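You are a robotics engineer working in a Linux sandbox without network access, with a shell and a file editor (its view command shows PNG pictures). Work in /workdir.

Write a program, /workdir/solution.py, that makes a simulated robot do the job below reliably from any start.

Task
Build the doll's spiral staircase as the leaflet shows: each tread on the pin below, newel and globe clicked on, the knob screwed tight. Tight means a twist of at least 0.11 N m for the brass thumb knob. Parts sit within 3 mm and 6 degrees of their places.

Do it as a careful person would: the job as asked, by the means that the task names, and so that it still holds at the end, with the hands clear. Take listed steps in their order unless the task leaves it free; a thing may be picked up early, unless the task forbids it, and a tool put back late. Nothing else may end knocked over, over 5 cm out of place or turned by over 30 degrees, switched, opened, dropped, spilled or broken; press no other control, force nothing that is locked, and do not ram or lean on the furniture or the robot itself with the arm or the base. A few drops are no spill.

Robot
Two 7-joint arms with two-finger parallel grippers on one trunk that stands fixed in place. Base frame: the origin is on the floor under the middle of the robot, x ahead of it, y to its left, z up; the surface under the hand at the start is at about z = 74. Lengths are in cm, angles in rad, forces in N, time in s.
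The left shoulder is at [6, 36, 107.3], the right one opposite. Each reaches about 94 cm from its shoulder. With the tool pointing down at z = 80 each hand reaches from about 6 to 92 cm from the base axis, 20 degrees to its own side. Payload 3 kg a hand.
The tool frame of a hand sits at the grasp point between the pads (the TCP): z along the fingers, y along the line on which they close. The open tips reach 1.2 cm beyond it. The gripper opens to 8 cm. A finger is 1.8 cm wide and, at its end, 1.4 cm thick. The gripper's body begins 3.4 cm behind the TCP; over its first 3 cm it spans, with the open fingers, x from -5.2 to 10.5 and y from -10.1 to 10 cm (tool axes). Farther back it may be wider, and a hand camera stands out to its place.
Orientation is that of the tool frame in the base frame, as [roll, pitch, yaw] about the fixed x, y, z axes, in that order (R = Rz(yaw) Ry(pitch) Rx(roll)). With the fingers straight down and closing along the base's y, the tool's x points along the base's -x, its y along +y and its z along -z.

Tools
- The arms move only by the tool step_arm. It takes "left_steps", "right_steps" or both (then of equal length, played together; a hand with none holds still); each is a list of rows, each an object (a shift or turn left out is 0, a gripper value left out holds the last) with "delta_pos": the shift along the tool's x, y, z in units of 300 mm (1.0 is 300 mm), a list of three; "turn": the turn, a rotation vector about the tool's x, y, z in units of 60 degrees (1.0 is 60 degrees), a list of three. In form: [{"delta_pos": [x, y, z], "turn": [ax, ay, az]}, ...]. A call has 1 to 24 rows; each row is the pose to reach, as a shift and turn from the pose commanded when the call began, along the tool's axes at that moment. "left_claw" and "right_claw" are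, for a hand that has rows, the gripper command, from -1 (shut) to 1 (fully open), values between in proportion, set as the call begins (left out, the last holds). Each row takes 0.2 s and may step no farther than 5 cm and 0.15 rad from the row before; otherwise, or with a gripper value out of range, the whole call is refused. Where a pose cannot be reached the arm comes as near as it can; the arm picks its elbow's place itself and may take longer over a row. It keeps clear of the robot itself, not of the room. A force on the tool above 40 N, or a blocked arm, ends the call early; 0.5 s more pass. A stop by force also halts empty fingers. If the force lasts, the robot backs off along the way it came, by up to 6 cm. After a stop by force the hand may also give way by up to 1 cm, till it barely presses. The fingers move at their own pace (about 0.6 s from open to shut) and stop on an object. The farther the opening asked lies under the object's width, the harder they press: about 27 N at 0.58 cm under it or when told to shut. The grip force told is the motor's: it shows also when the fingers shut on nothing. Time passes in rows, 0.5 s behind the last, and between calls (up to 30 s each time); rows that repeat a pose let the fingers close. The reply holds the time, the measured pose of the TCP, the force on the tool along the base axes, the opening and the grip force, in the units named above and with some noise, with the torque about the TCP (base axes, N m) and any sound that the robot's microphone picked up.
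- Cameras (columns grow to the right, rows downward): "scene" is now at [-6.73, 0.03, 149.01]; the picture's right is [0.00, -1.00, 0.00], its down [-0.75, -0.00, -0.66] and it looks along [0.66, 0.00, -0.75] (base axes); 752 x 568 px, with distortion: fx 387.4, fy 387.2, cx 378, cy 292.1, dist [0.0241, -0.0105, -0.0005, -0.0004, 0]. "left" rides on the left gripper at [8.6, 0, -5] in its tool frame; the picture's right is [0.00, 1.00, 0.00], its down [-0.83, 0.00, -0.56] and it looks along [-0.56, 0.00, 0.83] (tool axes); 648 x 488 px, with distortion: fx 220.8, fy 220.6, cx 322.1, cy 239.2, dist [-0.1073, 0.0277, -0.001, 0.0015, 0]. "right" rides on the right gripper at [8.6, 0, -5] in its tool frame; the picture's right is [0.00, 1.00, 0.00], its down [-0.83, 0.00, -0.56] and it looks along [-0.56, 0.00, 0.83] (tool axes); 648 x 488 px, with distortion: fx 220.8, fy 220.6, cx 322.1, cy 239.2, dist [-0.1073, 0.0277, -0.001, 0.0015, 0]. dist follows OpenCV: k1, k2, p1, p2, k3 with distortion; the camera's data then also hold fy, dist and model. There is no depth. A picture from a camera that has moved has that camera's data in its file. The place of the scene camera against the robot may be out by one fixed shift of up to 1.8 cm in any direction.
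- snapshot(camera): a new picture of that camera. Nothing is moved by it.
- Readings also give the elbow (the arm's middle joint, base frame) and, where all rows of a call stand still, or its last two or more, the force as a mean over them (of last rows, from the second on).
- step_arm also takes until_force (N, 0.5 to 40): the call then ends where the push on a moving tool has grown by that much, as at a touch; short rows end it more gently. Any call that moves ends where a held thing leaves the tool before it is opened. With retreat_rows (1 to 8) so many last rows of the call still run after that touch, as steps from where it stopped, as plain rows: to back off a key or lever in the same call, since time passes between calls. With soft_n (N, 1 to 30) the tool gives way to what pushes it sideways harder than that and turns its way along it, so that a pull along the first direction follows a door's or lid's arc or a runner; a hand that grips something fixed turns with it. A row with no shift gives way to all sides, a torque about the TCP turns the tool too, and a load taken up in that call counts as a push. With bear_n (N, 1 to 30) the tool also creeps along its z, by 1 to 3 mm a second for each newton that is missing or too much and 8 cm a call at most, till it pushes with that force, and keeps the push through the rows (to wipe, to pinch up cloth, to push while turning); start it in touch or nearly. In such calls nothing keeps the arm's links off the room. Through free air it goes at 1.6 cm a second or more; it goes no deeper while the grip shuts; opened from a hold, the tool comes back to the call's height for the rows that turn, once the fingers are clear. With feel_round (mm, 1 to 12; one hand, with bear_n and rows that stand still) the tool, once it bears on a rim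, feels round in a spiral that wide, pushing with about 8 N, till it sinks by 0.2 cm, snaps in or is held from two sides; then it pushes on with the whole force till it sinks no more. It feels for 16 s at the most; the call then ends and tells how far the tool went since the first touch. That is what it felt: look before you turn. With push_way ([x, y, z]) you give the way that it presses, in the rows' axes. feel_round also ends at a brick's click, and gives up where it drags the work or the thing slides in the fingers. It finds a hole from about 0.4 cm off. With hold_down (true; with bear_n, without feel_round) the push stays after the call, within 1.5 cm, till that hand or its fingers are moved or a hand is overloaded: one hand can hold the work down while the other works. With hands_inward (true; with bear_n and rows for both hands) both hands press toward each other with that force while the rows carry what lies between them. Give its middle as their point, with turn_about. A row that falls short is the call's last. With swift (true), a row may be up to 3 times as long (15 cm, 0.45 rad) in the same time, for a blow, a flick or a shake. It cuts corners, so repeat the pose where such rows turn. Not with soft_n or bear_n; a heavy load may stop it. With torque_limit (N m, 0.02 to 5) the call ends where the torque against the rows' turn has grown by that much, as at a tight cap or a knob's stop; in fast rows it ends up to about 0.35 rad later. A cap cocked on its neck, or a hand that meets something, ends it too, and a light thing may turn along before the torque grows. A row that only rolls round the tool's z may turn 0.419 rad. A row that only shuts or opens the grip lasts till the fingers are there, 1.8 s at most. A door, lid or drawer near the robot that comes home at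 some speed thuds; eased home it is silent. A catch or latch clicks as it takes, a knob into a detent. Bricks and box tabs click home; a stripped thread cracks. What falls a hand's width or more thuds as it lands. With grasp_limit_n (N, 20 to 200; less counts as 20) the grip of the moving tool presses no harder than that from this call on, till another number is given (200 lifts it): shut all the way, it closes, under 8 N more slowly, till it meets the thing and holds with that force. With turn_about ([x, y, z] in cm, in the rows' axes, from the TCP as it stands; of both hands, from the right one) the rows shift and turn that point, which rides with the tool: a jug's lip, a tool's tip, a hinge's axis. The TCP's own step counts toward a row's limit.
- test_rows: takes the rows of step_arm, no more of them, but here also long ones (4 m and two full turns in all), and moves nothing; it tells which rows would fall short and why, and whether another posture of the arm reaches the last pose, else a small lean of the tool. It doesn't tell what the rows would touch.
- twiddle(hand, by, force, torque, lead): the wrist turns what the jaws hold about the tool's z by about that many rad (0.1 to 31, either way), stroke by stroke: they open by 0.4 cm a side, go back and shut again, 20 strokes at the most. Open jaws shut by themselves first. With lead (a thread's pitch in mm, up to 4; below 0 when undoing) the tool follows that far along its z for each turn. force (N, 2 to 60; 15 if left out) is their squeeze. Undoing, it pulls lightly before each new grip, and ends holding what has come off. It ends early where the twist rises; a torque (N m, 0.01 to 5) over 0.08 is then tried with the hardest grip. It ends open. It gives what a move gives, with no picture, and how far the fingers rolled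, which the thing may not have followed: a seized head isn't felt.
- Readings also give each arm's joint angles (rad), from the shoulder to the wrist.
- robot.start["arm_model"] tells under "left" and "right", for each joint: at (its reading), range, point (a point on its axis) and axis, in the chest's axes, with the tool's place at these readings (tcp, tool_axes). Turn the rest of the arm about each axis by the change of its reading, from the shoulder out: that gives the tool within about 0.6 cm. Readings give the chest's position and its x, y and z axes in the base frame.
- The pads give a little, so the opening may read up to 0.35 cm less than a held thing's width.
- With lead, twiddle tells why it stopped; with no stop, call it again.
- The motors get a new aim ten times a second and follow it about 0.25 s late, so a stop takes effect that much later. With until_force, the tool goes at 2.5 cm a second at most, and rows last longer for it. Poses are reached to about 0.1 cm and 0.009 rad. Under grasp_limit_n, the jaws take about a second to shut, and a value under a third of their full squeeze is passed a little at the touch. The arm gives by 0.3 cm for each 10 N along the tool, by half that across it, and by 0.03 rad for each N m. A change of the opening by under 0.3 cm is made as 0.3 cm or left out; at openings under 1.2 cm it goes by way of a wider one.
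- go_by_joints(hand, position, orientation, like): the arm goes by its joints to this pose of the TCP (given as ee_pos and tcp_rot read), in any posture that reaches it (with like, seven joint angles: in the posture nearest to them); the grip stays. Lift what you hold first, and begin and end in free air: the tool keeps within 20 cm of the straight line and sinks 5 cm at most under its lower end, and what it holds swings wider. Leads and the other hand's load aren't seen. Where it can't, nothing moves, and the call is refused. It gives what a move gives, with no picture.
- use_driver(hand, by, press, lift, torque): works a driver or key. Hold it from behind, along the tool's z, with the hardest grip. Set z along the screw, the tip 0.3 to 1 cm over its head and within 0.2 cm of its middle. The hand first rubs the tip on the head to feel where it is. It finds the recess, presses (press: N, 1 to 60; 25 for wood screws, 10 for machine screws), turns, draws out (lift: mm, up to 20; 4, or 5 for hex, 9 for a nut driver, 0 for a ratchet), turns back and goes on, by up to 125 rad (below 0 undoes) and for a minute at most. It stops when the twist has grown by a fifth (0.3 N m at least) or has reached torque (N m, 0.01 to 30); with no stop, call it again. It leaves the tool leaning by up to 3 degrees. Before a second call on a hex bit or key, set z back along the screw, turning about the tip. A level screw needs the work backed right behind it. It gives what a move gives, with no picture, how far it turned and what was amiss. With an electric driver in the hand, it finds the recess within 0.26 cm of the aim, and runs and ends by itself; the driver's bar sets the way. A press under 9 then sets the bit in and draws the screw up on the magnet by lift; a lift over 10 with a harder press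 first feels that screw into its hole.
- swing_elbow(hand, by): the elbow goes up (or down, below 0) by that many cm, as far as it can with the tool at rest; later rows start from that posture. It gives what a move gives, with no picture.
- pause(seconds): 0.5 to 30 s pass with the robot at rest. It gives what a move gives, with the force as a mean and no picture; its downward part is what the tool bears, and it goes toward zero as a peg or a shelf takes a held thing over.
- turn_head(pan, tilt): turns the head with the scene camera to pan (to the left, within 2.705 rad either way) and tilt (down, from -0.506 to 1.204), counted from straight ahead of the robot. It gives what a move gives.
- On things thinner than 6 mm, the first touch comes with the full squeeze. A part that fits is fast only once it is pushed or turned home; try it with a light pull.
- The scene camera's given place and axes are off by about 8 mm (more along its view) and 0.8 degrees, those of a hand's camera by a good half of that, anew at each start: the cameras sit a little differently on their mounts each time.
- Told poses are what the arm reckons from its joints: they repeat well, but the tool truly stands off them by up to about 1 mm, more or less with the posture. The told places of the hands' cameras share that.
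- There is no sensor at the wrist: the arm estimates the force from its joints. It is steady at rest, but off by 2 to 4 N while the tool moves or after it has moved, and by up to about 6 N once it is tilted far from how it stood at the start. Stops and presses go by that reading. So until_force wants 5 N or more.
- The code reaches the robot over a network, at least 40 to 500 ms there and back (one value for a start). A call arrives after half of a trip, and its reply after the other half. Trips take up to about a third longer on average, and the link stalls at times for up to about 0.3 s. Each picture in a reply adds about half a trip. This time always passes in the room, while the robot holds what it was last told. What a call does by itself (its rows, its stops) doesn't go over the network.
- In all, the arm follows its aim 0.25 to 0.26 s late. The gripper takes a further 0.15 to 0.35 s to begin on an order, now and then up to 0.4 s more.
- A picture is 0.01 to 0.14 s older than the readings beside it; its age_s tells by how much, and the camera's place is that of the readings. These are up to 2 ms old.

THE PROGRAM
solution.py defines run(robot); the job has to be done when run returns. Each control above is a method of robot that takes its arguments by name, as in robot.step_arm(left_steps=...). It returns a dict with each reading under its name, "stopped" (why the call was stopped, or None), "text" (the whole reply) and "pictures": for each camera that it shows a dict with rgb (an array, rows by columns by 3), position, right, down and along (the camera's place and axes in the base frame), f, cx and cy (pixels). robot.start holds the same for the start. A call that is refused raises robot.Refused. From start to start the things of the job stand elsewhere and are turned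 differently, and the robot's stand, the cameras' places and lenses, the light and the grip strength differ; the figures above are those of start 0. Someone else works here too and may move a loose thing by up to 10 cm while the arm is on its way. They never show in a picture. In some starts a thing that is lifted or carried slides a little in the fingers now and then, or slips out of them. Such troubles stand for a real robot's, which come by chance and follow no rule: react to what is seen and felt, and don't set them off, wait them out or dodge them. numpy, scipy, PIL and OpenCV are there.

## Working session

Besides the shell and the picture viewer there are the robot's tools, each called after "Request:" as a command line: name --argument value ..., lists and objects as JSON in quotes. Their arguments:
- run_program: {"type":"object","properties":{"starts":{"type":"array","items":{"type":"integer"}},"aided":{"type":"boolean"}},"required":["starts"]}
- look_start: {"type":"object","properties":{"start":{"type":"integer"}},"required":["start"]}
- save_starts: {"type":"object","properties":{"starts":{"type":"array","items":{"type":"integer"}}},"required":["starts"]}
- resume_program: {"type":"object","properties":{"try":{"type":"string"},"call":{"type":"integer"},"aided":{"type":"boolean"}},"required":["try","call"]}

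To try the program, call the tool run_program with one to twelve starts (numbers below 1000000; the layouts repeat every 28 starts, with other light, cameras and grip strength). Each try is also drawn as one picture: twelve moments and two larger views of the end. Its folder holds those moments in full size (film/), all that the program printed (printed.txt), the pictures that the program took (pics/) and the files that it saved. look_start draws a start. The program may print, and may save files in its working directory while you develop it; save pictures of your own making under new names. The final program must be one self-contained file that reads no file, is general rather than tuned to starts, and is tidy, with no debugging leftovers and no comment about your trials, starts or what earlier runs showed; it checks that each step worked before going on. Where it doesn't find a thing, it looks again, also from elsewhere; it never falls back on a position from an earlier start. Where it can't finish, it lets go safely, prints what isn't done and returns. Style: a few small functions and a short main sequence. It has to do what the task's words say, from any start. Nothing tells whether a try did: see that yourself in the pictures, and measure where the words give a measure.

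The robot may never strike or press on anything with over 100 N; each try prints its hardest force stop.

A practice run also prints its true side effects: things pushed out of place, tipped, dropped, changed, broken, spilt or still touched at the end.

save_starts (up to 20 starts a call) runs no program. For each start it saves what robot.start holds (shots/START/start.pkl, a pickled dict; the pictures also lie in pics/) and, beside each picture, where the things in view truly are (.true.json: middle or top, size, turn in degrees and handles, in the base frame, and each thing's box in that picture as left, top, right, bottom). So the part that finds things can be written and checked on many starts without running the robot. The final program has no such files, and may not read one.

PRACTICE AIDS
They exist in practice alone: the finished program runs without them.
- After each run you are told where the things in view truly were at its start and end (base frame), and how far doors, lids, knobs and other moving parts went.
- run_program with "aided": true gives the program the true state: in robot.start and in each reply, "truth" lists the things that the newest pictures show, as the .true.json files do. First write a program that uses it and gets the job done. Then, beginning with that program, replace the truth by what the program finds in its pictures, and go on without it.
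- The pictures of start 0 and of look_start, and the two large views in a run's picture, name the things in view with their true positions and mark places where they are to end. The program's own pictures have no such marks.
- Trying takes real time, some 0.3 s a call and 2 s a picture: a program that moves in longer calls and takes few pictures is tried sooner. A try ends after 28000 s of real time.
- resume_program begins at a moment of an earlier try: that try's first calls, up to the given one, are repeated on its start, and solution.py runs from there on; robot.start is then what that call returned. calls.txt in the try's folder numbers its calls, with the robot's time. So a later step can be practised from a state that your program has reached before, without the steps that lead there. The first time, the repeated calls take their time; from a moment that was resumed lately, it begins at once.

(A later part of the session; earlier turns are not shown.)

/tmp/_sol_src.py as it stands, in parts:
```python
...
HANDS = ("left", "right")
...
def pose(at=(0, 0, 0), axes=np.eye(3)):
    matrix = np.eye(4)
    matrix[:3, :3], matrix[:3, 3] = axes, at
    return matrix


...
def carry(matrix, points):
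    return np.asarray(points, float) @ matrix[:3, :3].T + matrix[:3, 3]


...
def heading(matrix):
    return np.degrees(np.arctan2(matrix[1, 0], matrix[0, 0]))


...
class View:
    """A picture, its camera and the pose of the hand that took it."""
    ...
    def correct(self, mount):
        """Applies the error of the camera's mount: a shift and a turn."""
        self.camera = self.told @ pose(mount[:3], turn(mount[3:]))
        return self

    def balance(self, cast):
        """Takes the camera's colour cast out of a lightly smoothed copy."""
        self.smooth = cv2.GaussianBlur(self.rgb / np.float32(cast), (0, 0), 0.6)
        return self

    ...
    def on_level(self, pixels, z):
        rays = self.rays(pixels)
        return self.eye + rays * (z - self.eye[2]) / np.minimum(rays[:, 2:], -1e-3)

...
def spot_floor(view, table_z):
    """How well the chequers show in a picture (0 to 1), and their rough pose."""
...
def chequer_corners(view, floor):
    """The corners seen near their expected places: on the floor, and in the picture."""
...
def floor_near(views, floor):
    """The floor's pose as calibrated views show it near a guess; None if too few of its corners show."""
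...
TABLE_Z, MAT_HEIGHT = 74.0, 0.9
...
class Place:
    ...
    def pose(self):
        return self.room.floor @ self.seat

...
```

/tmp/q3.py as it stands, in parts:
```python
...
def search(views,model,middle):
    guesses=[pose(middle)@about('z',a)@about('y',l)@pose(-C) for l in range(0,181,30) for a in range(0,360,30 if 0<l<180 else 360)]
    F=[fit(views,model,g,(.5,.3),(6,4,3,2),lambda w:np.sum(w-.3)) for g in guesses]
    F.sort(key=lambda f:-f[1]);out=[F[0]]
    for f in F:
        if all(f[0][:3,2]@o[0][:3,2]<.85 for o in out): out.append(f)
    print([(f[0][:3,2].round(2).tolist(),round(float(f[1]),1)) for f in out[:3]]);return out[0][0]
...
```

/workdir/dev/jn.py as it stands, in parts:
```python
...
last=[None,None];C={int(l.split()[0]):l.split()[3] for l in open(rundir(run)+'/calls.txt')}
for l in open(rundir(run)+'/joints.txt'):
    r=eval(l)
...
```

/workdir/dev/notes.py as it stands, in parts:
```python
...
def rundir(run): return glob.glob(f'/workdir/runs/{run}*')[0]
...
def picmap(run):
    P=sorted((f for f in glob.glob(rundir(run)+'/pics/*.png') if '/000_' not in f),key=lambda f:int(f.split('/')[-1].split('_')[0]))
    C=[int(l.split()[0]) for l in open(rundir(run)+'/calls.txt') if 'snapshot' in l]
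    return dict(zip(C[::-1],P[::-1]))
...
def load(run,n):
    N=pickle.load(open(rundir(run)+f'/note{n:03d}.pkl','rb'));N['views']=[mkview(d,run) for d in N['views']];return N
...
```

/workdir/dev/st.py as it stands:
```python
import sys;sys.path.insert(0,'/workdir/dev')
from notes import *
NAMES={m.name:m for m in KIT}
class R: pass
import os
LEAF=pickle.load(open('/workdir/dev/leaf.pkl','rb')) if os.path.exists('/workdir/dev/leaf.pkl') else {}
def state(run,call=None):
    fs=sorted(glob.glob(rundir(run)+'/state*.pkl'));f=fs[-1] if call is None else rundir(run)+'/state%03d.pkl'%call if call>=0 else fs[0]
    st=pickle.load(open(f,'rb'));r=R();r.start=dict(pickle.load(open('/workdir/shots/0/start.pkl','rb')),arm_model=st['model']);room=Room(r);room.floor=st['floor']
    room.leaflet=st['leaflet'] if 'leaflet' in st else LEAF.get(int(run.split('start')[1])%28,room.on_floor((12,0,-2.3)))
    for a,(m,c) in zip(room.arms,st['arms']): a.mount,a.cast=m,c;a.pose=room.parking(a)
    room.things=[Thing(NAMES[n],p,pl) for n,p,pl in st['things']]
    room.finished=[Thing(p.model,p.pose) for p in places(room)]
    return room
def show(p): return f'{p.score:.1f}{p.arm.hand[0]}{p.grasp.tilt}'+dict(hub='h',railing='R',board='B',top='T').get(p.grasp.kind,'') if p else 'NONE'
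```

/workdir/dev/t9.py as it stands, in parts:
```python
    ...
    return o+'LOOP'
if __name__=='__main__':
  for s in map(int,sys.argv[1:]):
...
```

View /tmp/a.png

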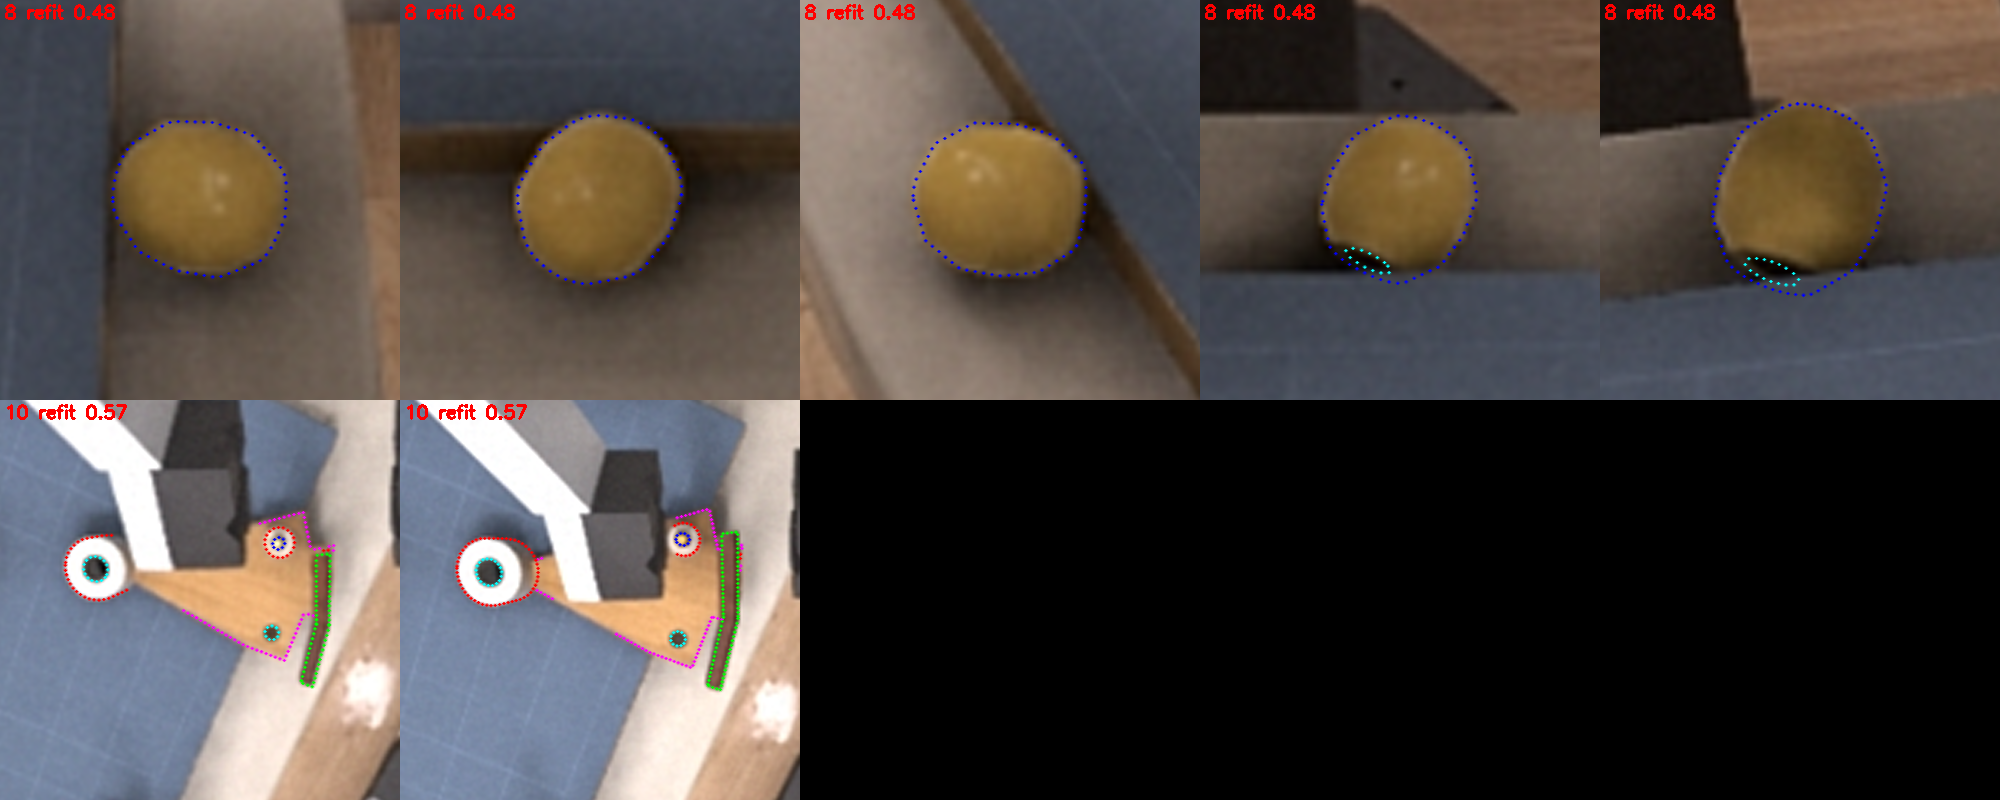

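```bash
cd /workdir; python - <<'E'
import glob,re,collections,numpy as np
Q=collections.defaultdict(list)
for f in glob.glob('/workdir/runs/03[1235]_*/printed.txt'):
    for l in open(f):
        m=re.search(r'^\[(\d+)\].*look_at_guide (\w+) at \[([^]]*)\].* q ([\d.]+)',l)
        if m: Q[m[2]].append((float(m[4]),f.split('/')[3][:12],m[1]))
for k,v in Q.items(): v.sort();print(k,len(v),np.percentile([a[0] for a in v],[5,50]).round(2),v[:9])
E
cat > /tmp/f1.py <<'E'
import sys;sys.path.insert(0,'/workdir/dev')
from st import *
def views_of(run,c0,c1,room):
    J={}
    for l in open(rundir(run)+'/joints.txt'): d=eval(l);J[d[0]]=d
    out=[]
    for c,f in sorted(picmap(run).items()):
        if c0<=c<=c1 and 'scene' not in f:
            hand='left' if 'left' in f else 'right';arm=room.arms[HANDS.index(hand)];d=J[max(k for k in J if k<=c)][1+HANDS.index(hand)]
            p=json.load(open(f[:-4]+'.json'));p['rgb']=cv2.imread(f)[...,::-1]
            out.append(View(p,hand,pose(d[0],Rotation.from_euler('xyz',d[1]).as_matrix())).correct(arm.mount).balance(arm.cast))
    return out
if __name__=='__main__':
  for run,c0,c1 in (('035_start105',76,116),('033_start105',505,544),('033_start90',719,760)):
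    room=state(run,-1);V=views_of(run,c0,c1,room);S=[spot_floor(v,TABLE_Z) for v in V]
    print(run,len(V),[(round(float(s),2),f[:2,3].round(1).tolist(),round(heading(f))) for s,f in S])
    for g in (room.floor,max(S,key=lambda s:s[0])[1]):
        f=floor_near(V,g);seen=[(v,*chequer_corners(v,g)) for v in V]
        r=np.concatenate([np.linalg.norm(carry(f,c)-v.on_level(p,f[2,3]),axis=1) for v,c,p in seen if len(c)>=6]);print(f[:2,3],heading(f),len(r),(r<.15).sum())
E
cp /tmp/f1.py dev/vw.py; python dev/vw.py
```

```text
ring 30 [0.08 0.55] [(0.0, '035_start51', '10'), (0.08, '031_start48', '82'), (0.09, '031_start48', '56'), (0.1, '031_start48', '30'), (0.34, '032_start76', '8'), (0.44, '031_start40', '8'), (0.48, '032_start68', '21'), (0.48, '033_start101', '6'), (0.49, '031_start63', '4')]
pin 28 [0.03 0.66] [(0.02, '035_start105', '21'), (0.03, '035_start105', '15'), (0.03, '035_start105', '9'), (0.54, '033_start96', '14'), (0.6, '033_start114', '14'), (0.6, '035_start114', '4'), (0.61, '031_start58', '14'), (0.61, '031_start59', '10'), (0.61, '032_start70', '19')]
newel 34 [0.07 0.41] [(0.0, '033_start90', '28'), (0.06, '031_start59', '64'), (0.08, '031_start59', '56'), (0.11, '031_start59', '49'), (0.12, '031_start59', '28'), (0.13, '031_start59', '42'), (0.17, '031_start59', '35'), (0.31, '035_start59', '17'), (0.34, '032_start73', '23')]
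rod 187 [0.4  0.71] [(0.0, '033_start101', '119'), (0.2, '033_start96', '124'), (0.24, '033_start101', '99'), (0.25, '032_start70', '109'), (0.26, '033_start104', '99'), (0.28, '032_start86', '151'), (0.31, '032_start86', '130'), (0.32, '033_start105', '69'), (0.4, '033_start88', '95')]
035_start105 18 [(0.54, [73.8, -9.6], 9), (0.24, [78.6, -8.8], 9), (0.19, [80.6, -6.0], 9), (0.67, [73.8, -9.6], 9), (0.66, [73.8, -9.6], 9), (0.64, [74.2, -9.6], 9), (0.66, [73.8, -9.6], 9), (0.7, [73.8, -9.6], 9), (0.52, [74.2, -9.2], 9), (0.36, [73.8, -9.6], 9), (0.25, [79.4, -13.6], 9), (0.57, [73.8, -9.6], 9), (0.54, [74.2, -9.6], 9), (0.61, [73.8, -9.6], 9), (0.64, [73.8, -9.6], 9), (0.65, [73.8, -9.6], 9), (0.5, [73.8, -9.6], 9), (0.51, [73.8, -9.6], 9)]
[75.371 -7.907] -3.9664031154858974 216 11
[73.986 -9.53 ] 8.342470173858997 724 638
033_start105 17 [(0.33, [75.4, -8.0], 0), (0.33, [77.8, -5.6], 0), (0.21, [80.2, -8.0], 0), (0.46, [75.4, -8.0], 0), (0.42, [75.8, -8.0], 0), (0.42, [75.8, -8.0], 0), (0.4, [75.4, -8.0], 0), (0.34, [75.4, -8.0], 0), (0.21, [75.4, -18.0], 0), (0.25, [80.2, -8.0], 0), (0.35, [75.4, -8.0], 0), (0.37, [75.4, -8.0], 0), (0.34, [75.4, -8.0], 0), (0.39, [75.4, -8.0], 0), (0.42, [75.4, -8.0], 0), (0.29, [75.4, -8.0], 0), (0.28, [75.4, -8.0], 0)]
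[75.49  -8.022] -0.0783682235517384 378 370
[75.547 -8.017] -0.13162658004329977 378 311
033_start90 17 [(0.38, [65.4, -13.2], 0), (0.3, [70.2, -13.2], 0), (0.25, [70.2, -8.0], 0), (0.34, [65.4, -13.2], 0), (0.41, [65.4, -12.8], 0), (0.42, [65.4, -12.8], 0), (0.43, [65.4, -12.8], 0), (0.38, [65.4, -13.2], 0), (0.36, [65.4, -12.8], 0), (0.2, [65.4, -22.8], 0), (0.23, [70.2, -12.8], 0), (0.38, [65.4, -12.8], 0), (0.36, [65.4, -12.8], 0), (0.36, [65.4, -12.8], 0), (0.37, [65.4, -12.8], 0), (0.43, [65.4, -12.8], 0), (0.31, [65.4, -12.8], 0)]
[ 65.444 -12.972] 0.04329474731878591 382 376
[ 65.505 -12.972] 0.03729587295246298 382 329
```

```bash
cd /workdir; wc -l src/*; cat src/p1_geometry.py src/p2_view.py src/p3_floor.py
```

```text
  104 src/p1_geometry.py
   73 src/p2_view.py
  115 src/p3_floor.py
  122 src/p4_models.py
  134 src/p5_fit.py
  186 src/p6_arm.py
  246 src/p7_room.py
  260 src/p7s_search.py
  321 src/p8_plan.py
  366 src/p9_hands.py
 1927 total
"""Builds the doll's spiral staircase in the order of its leaflet.

Lengths are in cm. A pose is a 4 x 4 matrix in the robot's base frame. The
chequered floor calibrates the hand cameras; every part is then found by fitting
a model of its outline to pictures, on the table, in the hand and in its place.
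"""
import contextlib
import copy
import itertools

import cv2
import numpy as np
from scipy.optimize import least_squares
from scipy.spatial import ConvexHull, cKDTree
from scipy.spatial.transform import Rotation

UP = np.array([0.0, 0.0, 1.0])
HANDS = ("left", "right")


class Trouble(Exception):
    """A step did not work out."""


# ---------------------------------------------------------------- geometry

def unit(v):
    v = np.asarray(v, float)
    return v / np.maximum(np.linalg.norm(v, axis=-1, keepdims=True), 1e-12)


def pose(at=(0, 0, 0), axes=np.eye(3)):
    matrix = np.eye(4)
    matrix[:3, :3], matrix[:3, 3] = axes, at
    return matrix


def turn(vector):
    return Rotation.from_rotvec(vector).as_matrix()


def turn_vector(axes):
    return Rotation.from_matrix(axes).as_rotvec()


def about(axis, degrees):
    """The pose that turns about the x, y or z axis."""
    return pose(axes=turn(np.radians(degrees) * np.eye(3)["xyz".index(axis)]))


def shift(x=0.0, y=0.0, z=0.0):
    return pose((x, y, z))


def inverse(matrix):
    return pose(-matrix[:3, :3].T @ matrix[:3, 3], matrix[:3, :3].T)


def carry(matrix, points):
    return np.asarray(points, float) @ matrix[:3, :3].T + matrix[:3, 3]


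def polar(radius, degrees, z=0.0):
    angle = np.radians(degrees)
    return np.stack(np.broadcast_arrays(radius * np.cos(angle), radius * np.sin(angle), z), -1)


def heading(matrix):
    return np.degrees(np.arctan2(matrix[1, 0], matrix[0, 0]))


def lean(matrix):
    return np.degrees(np.arccos(np.clip(matrix[2, 2], -1, 1)))


def wrap(degrees):
    return (degrees + 180) % 360 - 180


def apart(a, b):
    """Distance and angle (degrees) between two poses."""
    angle = np.linalg.norm(turn_vector(a[:3, :3].T @ b[:3, :3]))
    return np.linalg.norm(a[:3, 3] - b[:3, 3]), np.degrees(angle)


def moved(matrix, by):
    return pose(matrix[:3, 3] + by, matrix[:3, :3])


def turn_onto(old, new):
    """The least turn that takes one direction to another."""
    return Rotation.align_vectors([new], [old])[0].as_matrix()


def aligned(matrix, other):
    """A pose at the place and along the z axis of another, turned as little as can be."""
    return pose(other[:3, 3], turn_onto(matrix[:3, 2], other[:3, 2]) @ matrix[:3, :3])


def tool(at, facing, tilt=0.0):
    """A tool pointing down, its camera toward `facing` and raised by `tilt` degrees."""
    return pose(at) @ about("z", facing) @ about("y", -tilt) @ about("x", 180)


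# ---------------------------------------------------------------- pictures

CAMERA = np.array([8.6, 0, -5])


class View:
    """A picture, its camera and the pose of the hand that took it."""

    def __init__(self, picture, hand=None, tool_pose=None, opening=8.0):
        self.rgb = np.asarray(picture["rgb"], np.float32)
        self.hand, self.tool, self.opening = hand, tool_pose, opening
        self.focus = np.array([picture["f"], picture.get("fy", picture["f"])])
        self.centre = np.array([picture["cx"], picture["cy"]])
        self.dist = np.array(picture.get("dist", np.zeros(5)), float)
        u, _, vt = np.linalg.svd(np.c_[picture["right"], picture["down"], picture["along"]])
        self.told = self.camera = pose(carry(tool_pose, CAMERA) if hand else picture["position"], u @ vt)

    def correct(self, mount):
        """Applies the error of the camera's mount: a shift and a turn."""
        self.camera = self.told @ pose(mount[:3], turn(mount[3:]))
        return self

    def balance(self, cast):
        """Takes the camera's colour cast out of a lightly smoothed copy."""
        self.smooth = cv2.GaussianBlur(self.rgb / np.float32(cast), (0, 0), 0.6)
        return self

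    def from_tool(self, frame=np.eye(4)):
        """The same view in a frame that rides on its tool, where a held part stands still."""
        view = copy.copy(self)
        view.camera, view.tool = inverse(self.tool @ frame) @ self.camera, inverse(frame)
        return view

    @property
    def eye(self):
        return self.camera[:3, 3]

    def project(self, points):
        local = (np.asarray(points, float) - self.eye) @ self.camera[:3, :3]
        depth = np.maximum(local[..., 2], 0.3)
        x, y = np.clip(local[..., 0] / depth, -3, 3), np.clip(local[..., 1] / depth, -3, 3)
        k1, k2, p1, p2, k3 = self.dist
        r = x * x + y * y
        gain = 1 + r * (k1 + r * (k2 + r * k3))
        bent = (x * gain + 2 * p1 * x * y + p2 * (r + 2 * x * x),
                y * gain + 2 * p2 * x * y + p1 * (r + 2 * y * y))
        return np.stack(bent, -1) * self.focus + self.centre

    def rays(self, pixels):
        flat = ((np.asarray(pixels, float) - self.centre) / self.focus).reshape(-1, 1, 2)
        xy = cv2.undistortPointsIter(flat, np.eye(3), self.dist, None, None, (3, 30, 1e-9))
        return unit(np.c_[xy[:, 0], np.ones(len(xy))] @ self.camera[:3, :3].T)

    def on_level(self, pixels, z):
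        rays = self.rays(pixels)
        return self.eye + rays * (z - self.eye[2]) / np.minimum(rays[:, 2:], -1e-3)

    def inside(self, pixels, margin=0):
        size = np.array(self.rgb.shape[1::-1]) - 1
        return np.all((pixels >= margin) & (pixels <= size - margin), -1)


def sample(image, pixels):
    """Values of an image at a 2-d array of places; 0 outside it."""
    return cv2.remap(image, pixels.astype(np.float32), None, cv2.INTER_LINEAR)


def plan_view(view, image, frame, half, step):
    """An image laid flat on the x-y plane of a frame; rows run along its x."""
    x, y = np.meshgrid(*(np.arange(-h, h + step / 2, step) for h in half), indexing="ij")
    return sample(image, view.project(carry(frame, np.stack([x, y, 0 * x], -1))))


# ---------------------------------------------------------------- the chequered floor

SQUARE = np.array([2.3125, 2.5])
FLOOR_HEIGHT = 2.3


def chequer(points):
    """+1 on a light square, -1 on a dark one, 0 beside the floor."""
    cells = np.floor(points / SQUARE)
    return np.where(np.all((cells >= -4) & (cells < 4), -1), 1 - 2 * (cells.sum(-1) % 2), 0)


def spot_floor(view, table_z):
    """How well the chequers show in a picture (0 to 1), and their rough pose."""
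    step, half, reach = 0.4, np.array([48.0, 56.0]), 13.2
    middle = shift(65, 0, table_z + FLOOR_HEIGHT)
    light = np.log(plan_view(view, view.rgb.mean(2), middle, half, step) + 20)
    light = np.tanh(4 * (light - cv2.GaussianBlur(light, (0, 0), 2.5 / step)))
    line = np.arange(-reach, reach + step / 2, step)
    grid = np.stack(np.meshgrid(line, line, indexing="ij"), -1)
    best = (0.0, None)
    for yaw in range(-90, 90, 3):
        pattern = chequer(grid @ about("z", yaw)[:2, :2]).astype(np.float32)
        match = cv2.matchTemplate(light, pattern, cv2.TM_CCORR) / np.abs(pattern).sum()
        if match.max() > best[0]:
            at = np.array(np.unravel_index(match.argmax(), match.shape)) * step + reach - half
            best = (match.max(), middle @ shift(*at) @ about("z", yaw))
    return best


def chequer_corners(view, floor):
    """The corners seen near their expected places: on the floor, and in the picture."""
    step, half, size, slack = 0.05, 10.0, 12, 18
    flat = plan_view(view, view.rgb.mean(2), floor, (half, half), step)
    signs = np.sign(np.arange(-size, size + 1, dtype=np.float32))
    corners, seen = [], []
    for cell in itertools.product(range(-3, 4), repeat=2):
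        row, col = np.rint((cell * SQUARE + half) / step).astype(int)
        span = size + slack
        patch = flat[row - span:row + span + 1, col - span:col + span + 1]
        match = cv2.matchTemplate(patch, np.outer(signs, signs), cv2.TM_CCOEFF_NORMED)
        _, top, _, at = cv2.minMaxLoc(match * (-1) ** (sum(cell) % 2))
        if top > 0.82:
            guess = np.float32([[[col + at[0] - slack, row + at[1] - slack]]])
            exact = cv2.cornerSubPix(flat, guess, (8, 8), (-1, -1), (3, 30, 0.01))[0, 0]
            corners.append([*(cell * SQUARE), 0])
            seen.append([*(exact[::-1] * step - half), 0])
    return np.reshape(corners, (-1, 3)), view.project(carry(floor, np.reshape(seen, (-1, 3))))


def spot_pads(views):
    """Where the point between the open pads lies in the frame of that hand's camera."""
    views = [view.from_tool() for view in views]
    for view in views:
        view.opening = None
    at, _ = fit(views, PADS, np.eye(4), (0.5, FIXED), WIDE)
    return carry(inverse(views[0].camera), at[:3, 3])


def calibrate(views, table_z):
    """The pose of the floor's middle and each hand camera's mounting error."""
    spotted = [(view, *spot_floor(view, table_z)) for view in views]
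    rough = max(spotted, key=lambda entry: entry[1])[2]
    guesses = {view: floor if abs(heading(inverse(rough) @ floor)) < 90 else floor @ about("z", 180)
               for view, score, floor in spotted if score > 0.3 and apart(floor, rough)[0] < 2.2}

    def unpack(x):
        return rough @ pose(x[:3]) @ about("z", x[3]), dict(zip(HANDS, x[4:].reshape(2, 6)))

    def misfit(x):
        floor, mounts = unpack(x)
        errors = [(view.correct(mounts[view.hand]).project(carry(floor, corners)) - pixels).ravel()
                  for view, corners, pixels in seen]
        errors += [300 * (carry(view.correct(mounts[view.hand]).camera, at) - view.tool[:3, 3]) for view, at in pads]
        return np.concatenate(errors + [x[4:] / np.tile([0.5] * 3 + [0.01] * 3, 2)])

    x, pads = np.zeros(16), []
    for _ in range(3):
        seen = [(view, *chequer_corners(view, floor)) for view, floor in guesses.items()]
        seen = [entry for entry in seen if len(entry[1]) >= 12]
        if any(sum(entry[0].hand == hand for entry in seen) < 3 for hand in HANDS):
            raise Trouble("the chequered floor does not show well enough")
        x = least_squares(misfit, x, loss="soft_l1", f_scale=0.5, x_scale="jac").x
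        floor, mounts = unpack(x)
        guesses = {view.correct(mounts[view.hand]): floor for view in views}
        own = [[view for view in views if view.hand == hand] for hand in HANDS]
        pads = [(some[0], spot_pads(some)) for some in own]
    if np.median(np.abs(misfit(x))) > 0.8:
        raise Trouble("the pictures of the chequered floor disagree")
    return floor, mounts


def floor_near(views, floor):
    """The floor's pose as calibrated views show it near a guess; None if too few of its corners show."""
    seen = [(view, *chequer_corners(view, floor)) for view in views]
    seen = [(corners, view.on_level(pixels, floor[2, 3])) for view, corners, pixels in seen if len(corners) >= 6]
    if sum(len(corners) for corners, _ in seen) < 16:
        return None
    corners, spots = map(np.concatenate, zip(*seen))

    def slid(x):
        return floor @ shift(*x[:2]) @ about("z", x[2])

    return slid(least_squares(lambda x: (carry(slid(x), corners) - spots).ravel(), np.zeros(3),
                              loss="soft_l1", f_scale=0.05).x)


def colour_cast(views, floor):
    """The tint of the floor's dark squares, as a camera sees them."""
    middles = (np.array(list(np.ndindex(8, 8))) - 3.5) * SQUARE
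    dark = carry(floor, np.c_[middles, np.zeros(64)][chequer(middles) < 0])
    seen = np.concatenate([sample(view.rgb, view.project(dark)[None])[0][in_sight(view, dark)] for view in views])
    return np.median((seen + 1) / (seen[:, 1:2] + 1), 0)
```

```bash
cd /workdir; cat src/p4_models.py src/p5_fit.py
```

```text
# ---------------------------------------------------------------- the parts

# Mean and spread of log(red / green) and log(blue / green) under white light.
COLOURS = {"wood": ((0.28, -0.53), (0.09, 0.14)), "white": ((0.02, -0.09), (0.08, 0.10)),
           "mahogany": ((0.45, -0.22), (0.18, 0.22)), "clay": ((0.47, -0.36), (0.13, 0.16)),
           "leaf": ((-0.32, -0.50), (0.14, 0.22)), "brass": ((0.27, -1.15), (0.14, 0.40)),
           "yellow": ((0.17, -0.80), (0.09, 0.20)), "shade": ((0.10, -0.20), (0.35, 0.50)),
           "bore": ((0.35, -1.00), (0.40, 0.70))}
HOLES = ("shade", "bore")

RISE, STEP_TURN, HOLE_RADIUS, RAIL_RADIUS = 1.6, 30.0, 5.6, 6.94


def lathe(profile, colour, at=(0, 0, 0)):
    """A convex turned piece from its (radius, height) profile."""
    rings = [polar(radius, np.arange(0, 360, 12 if radius > 0.3 else 36), z) for radius, z in profile]
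    return np.concatenate(rings) + at, colour


def ball(radius, z, colour):
    angles = np.radians(np.linspace(-85, 85, 11))
    return lathe(zip(radius * np.cos(angles), z + radius * np.sin(angles)), colour)


def board(corners, colour="wood"):
    return np.array([(x, y, z) for x, y in corners for z in (0.0, 0.5)]), colour


def rail_height(degrees):
    return 5.75 + RISE * degrees / STEP_TURN


def railing(balusters, joints, height):
    """Balusters and the straight lengths of a handrail, by their angles about the hub."""
    pieces = [lathe([(0.17, 0.5), (0.17, height(a) - 0.15)], "white", polar(RAIL_RADIUS, a)) for a in balusters]
    for ends in zip(joints, joints[1:]):
        pieces.append((np.array([polar(RAIL_RADIUS + r, a, height(a) + z) for a in ends
                                 for r in (-0.15, 0.15) for z in (-0.17, 0.17)]), "mahogany"))
    return pieces


def hub_and_hole():
    return [lathe([(0.23, 0.5)], "shade", (HOLE_RADIUS, 0, 0)),
            lathe([(0.93, 0), (0.93, RISE)], "white"), lathe([(0.37, RISE)], "shade")]


def thinned(points, spacing):
    return points[np.unique(np.floor(points / spacing), axis=0, return_index=True)[1]]


def filled(corners):
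    """Points all over a convex piece."""
    corners = thinned(corners, 0.25)
    shares = np.linspace(0, 1, int(np.ptp(corners, axis=0).max() / 0.4) + 2)[:, None, None, None]
    return thinned(np.r_[corners, (shares * corners + (1 - shares) * corners[:, None]).reshape(-1, 3)], 0.55)


class Model:
    """A part as convex pieces, the lower first, with the origin in the middle of its foot."""

    def __init__(self, name, pieces):
        self.name, self.pieces = name, pieces
        self.points = np.concatenate([corners for corners, _ in pieces])
        self.cloud = np.concatenate([filled(corners) for corners, _ in pieces])
        self.middle = (self.points.min(0) + self.points.max(0)) / 2
        self.round = np.linalg.norm(self.middle[:2]) < 0.1
        # Points in the pieces that are thick and low enough to show from afar, by their colour.
        thick = [(filled(corners), colour) for corners, colour in pieces
                 if np.ptp(corners[:, :2], axis=0).min() > 0.95 and corners[:, 2].min() < 5.5]
        self.bulk = {colour: thinned(np.concatenate([points for points, own in thick if own == colour]), 0.7)
                     for _, colour in thick}


BOSS = polar(HOLE_RADIUS, STEP_TURN)
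TREAD = Model("tread", [
    board([(0.88, -0.14), (4.9, -0.71), (6.3, -0.68), (6.32, 1.0), (5.75, 2.9), (5.12, 3.84), (0.74, 0.57)]),
    board([(6.0, 0.96), (7.07, 1.08), (6.39, 3.27), (5.4, 2.6)]),
    *hub_and_hole(),
    lathe([(0.29, 0.5), (0.29, 1.35)], "white", BOSS), lathe([(0.29, 1.35), (0.44, RISE)], "white", BOSS),
    lathe([(0.16, RISE), (0.16, 2.3), (0.06, 2.45)], "brass", BOSS),
    *railing((11, 18, 25), (1.3, 15, 28.7), rail_height)])
LANDING = Model("landing", [
    board([(0.88, -0.14), (4.9, -0.71), (6.3, -0.68), (6.32, 1.0), (5.75, 2.9), (2.55, 6.03), (0.36, 0.86)]),
    board([(6.0, 0.96), (7.07, 1.08), (6.65, 2.6), (5.15, 4.95), (3.82, 6.04), (3.3, 5.0)]),
    *hub_and_hole(),
    *railing(range(11, 54, 7), (1.3, 15, 30, 45, 58.7), lambda a: rail_height(min(a, 30)))])
NEWEL = Model("newel", [
    lathe([(0.7, 0), (0.72, 1.25), (0.55, 1.65)], "white"),
    lathe([(0.49, 1.65), (0.61, 3.0), (0.61, 4.6), (0.42, 5.6)], "white"),
    lathe([(0.42, 5.6), (0.66, 5.9), (0.68, 6.3)], "white"),
    lathe([(0.22, 6.3), (0.22, 6.8), (0.13, 7.0)], "brass")])
GLOBE = Model("globe", [
    lathe([(0.29, 0)], "bore"),
    lathe([(0.5, 0), (0.77, 0.36), (0.85, 0.79), (0.81, 1.24), (0.54, 1.64), (0.1, 1.82)], "yellow")])
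TOPIARY = Model("topiary", [
    lathe([(0.99, 0), (1.19, 1.82)], "clay"), ball(1.18, 3.96, "leaf")])
COLLAR = Model("collar", [
    lathe([(0.86, 0), (0.88, 0.25), (0.64, 1.0)], "mahogany"),
    lathe([(0.64, 1.0), (0.88, 1.85), (0.88, 2.0)], "mahogany"), lathe([(0.38, 2.0)], "shade")])
KNOB = Model("knob", [
    lathe([(0.33, 0)], "bore"),
    lathe([(0.4, 0), (1.2, 0.27), (1.2, 1.38), (0.87, 1.75), (0.3, 2.08)], "brass"),
    lathe([(0.26, 2.08), (0.13, 2.57)], "brass")])
SMALL = (GLOBE, COLLAR, KNOB)

# The base, in the frame of the floor's middle.
ROD_FOOT, NEWEL_FOOT, RING_FOOT = (0.8, 0, 0), (-7.72, 2.6, 0), (7.0, 7.8, 0)
ROD_LENGTH, PIN_LENGTH = 22.25, 0.9
ROD = Model("rod", [lathe([(0.35, 0), (0.35, ROD_LENGTH)], "brass")])
PIN = Model("pin", [lathe([(0.24, 0), (0.24, 0.77), (0.1, 0.92)], "brass")])
RING = Model("ring", [lathe([(1.48, 0), (1.48, 0.37)], "brass")])
# The dark pads of the fully open gripper, in the tool's frame.
PADS = Model("pads", [(np.array(list(itertools.product((-0.86, 0.86), sides, (-0.635, 0.855)))), "shade")
                      for sides in ((-4.91, -4.01), (4.01, 4.91))])


def rod_tip(length):
    """The top of the rod, as far as it is bare."""
    shank = lathe([(0.35, -length), (0.35, -0.95)], "brass")
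    return Model("rod", [shank, lathe([(0.26, -0.95), (0.26, 0)], "brass")])


# ---------------------------------------------------------------- fitting a model to pictures

FIXED, WIDE, GOOD_FIT = 1e-4, (8, 6, 4, 3, 2, 2), 0.26


def likeness(rgb, colour):
    """How much white-balanced pixels look like a colour, from 0 to 1."""
    mean, spread = COLOURS[colour]
    logs = np.log(rgb + 3)
    red, blue = logs[..., 0] - logs[..., 1], logs[..., 2] - logs[..., 1]
    return np.exp(-0.5 * (((red - mean[0]) / spread[0]) ** 2 + ((blue - mean[1]) / spread[1]) ** 2))


def finger_boxes(opening):
    """Middle and half size, in the tool's frame, of each finger's tip and root."""
    return [box for side in (-1, 1) for box in (((0, side * (opening / 2 + 0.7), 0.1), (0.95, 0.7, 1.1)),
                                                ((0, side * (opening / 2 + 1.8), -2.3), (1.05, 1.2, 1.3)))]


def in_sight(view, points):
    """Which points lie in the picture and are not hidden by the hand that took it."""
    seen = view.inside(view.project(points), 4)
    to_tool = inverse(view.tool)
    eye = carry(to_tool, view.eye)
    slope = 1 / (carry(to_tool, points) - eye + 1e-9)
    fingers = [] if view.opening is None else finger_boxes(view.opening)
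    for middle, half in fingers + [((0, 0, -13.4), (2.0, 30, 10))]:
        faces = [(np.array(middle) + sign * (np.array(half) + 0.12) - eye) * slope for sign in (-1, 1)]
        enters, leaves = np.minimum(*faces).max(-1), np.maximum(*faces).min(-1)
        seen &= (enters > leaves) | (enters > 1) | (leaves < 0)
    return seen


def outline(view, model, at):
    """Points on the model's visible colour edges, their outward directions and their colours."""
    zoom, spacing = 3, 1.5
    pixels = [view.project(carry(at, corners)) for corners, _ in model.pieces]
    low = np.concatenate(pixels).min(0) - 3
    size = np.minimum(np.concatenate(pixels).max(0) + 3 - low, 500)
    canvas = np.zeros(np.ceil(size[::-1] * zoom).astype(int), np.uint8)
    points, normals, inks = [], [], []
    order = range(len(pixels)) if carry(inverse(at), view.eye)[2] > 0 else reversed(range(len(pixels)))
    for index in order:
        (corners, colour), flat = model.pieces[index], pixels[index]
        ink = list(COLOURS).index(colour) + 1
        hull = cv2.convexHull(np.float32(flat), returnPoints=False)[:, 0]
        cv2.fillConvexPoly(canvas, np.int32((flat[hull] - low) * zoom * 8), ink, shift=3)
        following = np.roll(hull, -1)
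        sides = flat[following] - flat[hull]
        ends = np.cumsum(np.linalg.norm(sides, axis=1))
        along = np.arange(0.5, min(ends[-1], 1500), spacing)
        side = np.searchsorted(ends, along)
        back = ((ends[side] - along) / np.linalg.norm(sides[side], axis=1))[:, None]
        points.append(corners[following[side]] * (1 - back) + corners[hull[side]] * back)
        normals.append(unit(sides[side] @ [[0, -1], [1, 0]]))
        inks.append(np.full(len(side), ink))
    points, normals, inks = (np.concatenate(a) for a in (points, normals, inks))
    spots = view.project(carry(at, points))

    def ink_at(offset):
        cols, rows = np.rint((spots + offset * normals - low) * zoom).astype(int).T
        return canvas[np.clip(rows, 0, len(canvas) - 1), np.clip(cols, 0, canvas.shape[1] - 1)]

    keep = (ink_at(-0.7) == inks) & (ink_at(0.7) != inks) & (ink_at(1.6) != inks)
    keep &= in_sight(view, carry(at, points))
    return points[keep], normals[keep], inks[keep] - 1


def edges(view, spots, normals, colours, reach):
    """How far out from each spot the edge of its colour lies, in pixels, and how clear it is."""
    offsets = np.arange(-reach - 3, reach + 3.1, 0.5)
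    strips = sample(view.smooth, spots[:, None] + offsets[:, None] * normals[:, None])
    tones = strips @ np.float32([[0.25, 0.7, 0.4], [0.25, 0, -0.8], [0.25, -0.7, 0.4]])
    change = np.gradient(tones, 0.5, axis=1)
    slope = np.linalg.norm(change, axis=2) / (0.5 * tones[..., 0] + 25)

    def out(values, pixels):
        return np.roll(values, -int(2 * pixels), 1)[:, 6:-6]

    middle, offsets = out(slope, 0), offsets[6:-6]
    score = (middle >= out(slope, -0.5)) * (middle > out(slope, 0.5)) * np.tanh(middle / 0.15)
    for index in np.unique(colours):
        name, rows = list(COLOURS)[index], colours == index
        fits, darker = likeness(strips[rows], name), out(change[rows, :, 0], 0) > 0
        # A bright background bleeds into a dark part and a glossy rim mirrors it: their colours are read farther in.
        within = np.maximum.reduce([out(fits, -1), out(fits, -1.5), out(fits, -3) * (darker | (name == "yellow"))])
        score[rows] *= (0.1 + 0.9 * within) * (darker if name in HOLES else 1 - 0.6 * out(fits, 1.5))
        score[rows] *= np.where(darker | (name != "mahogany"), 1, 0.5)
    best = (score * np.exp(-0.5 * (offsets / reach) ** 2)).argmax(1)
    rows = np.arange(len(spots))
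    before, peak, after = (slope[rows, best + k] for k in (5, 6, 7))
    fine = np.clip(0.25 * (after - before) / np.maximum(2 * peak - before - after, 1e-6), -0.25, 0.25)
    return offsets[best] + fine, score[rows, best]


def nudged(at, model, change):
    """A pose shifted and turned about the model's middle."""
    middle = carry(at, model.middle)
    axes = turn(change[3:]) @ at[:3, :3]
    return pose(middle + change[:3] - axes @ model.middle, axes)


def fit(views, model, guess, slack=(1.0, 0.3), reaches=(5, 4, 3, 2, 2), tally=np.mean):
    """The pose near a guess at which a model's outline suits the views, and how well (0 to 1).

    `slack` is how far the guess may be off, in cm and rad: one value each, or three.
    """
    stiffness = np.diag(np.concatenate([np.broadcast_to(s, 3) for s in slack]) ** -2.0)
    at, quality = guess, 0.0
    for reach in reaches:
        effects, gaps, weights = [], [], []
        for view in views:
            points, normals, colours = outline(view, model, at)
            if len(points) < 8:
                continue
            spots = view.project(carry(at, points))
            gap, weight = edges(view, spots, normals, colours, reach)
            shifted = [view.project(carry(nudged(at, model, 1e-3 * way), points)) for way in np.eye(6)]
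            effects.append(np.sum((shifted - spots) * normals, 2).T * 1e3)
            gaps.append(gap)
            weights.append(weight)
        if not gaps:
            return guess, 0.0
        effect, gap, weight = (np.concatenate(a) for a in (effects, gaps, weights))
        drift = np.r_[carry(at, model.middle) - carry(guess, model.middle), turn_vector(at[:3, :3] @ guess[:3, :3].T)]
        change = np.zeros(6)
        for tolerance in np.geomspace(0.7 * reach, 0.3 * reach, 5):
            trust = weight / (1 + ((gap - effect @ change) / tolerance) ** 2) ** 2 / reach
            change = np.linalg.solve(effect.T * trust @ effect + stiffness, effect.T * trust @ gap - stiffness @ drift)
        at = nudged(at, model, change)
        quality = tally(weight / (1 + (gap - effect @ change) ** 4))
    return at, quality
```

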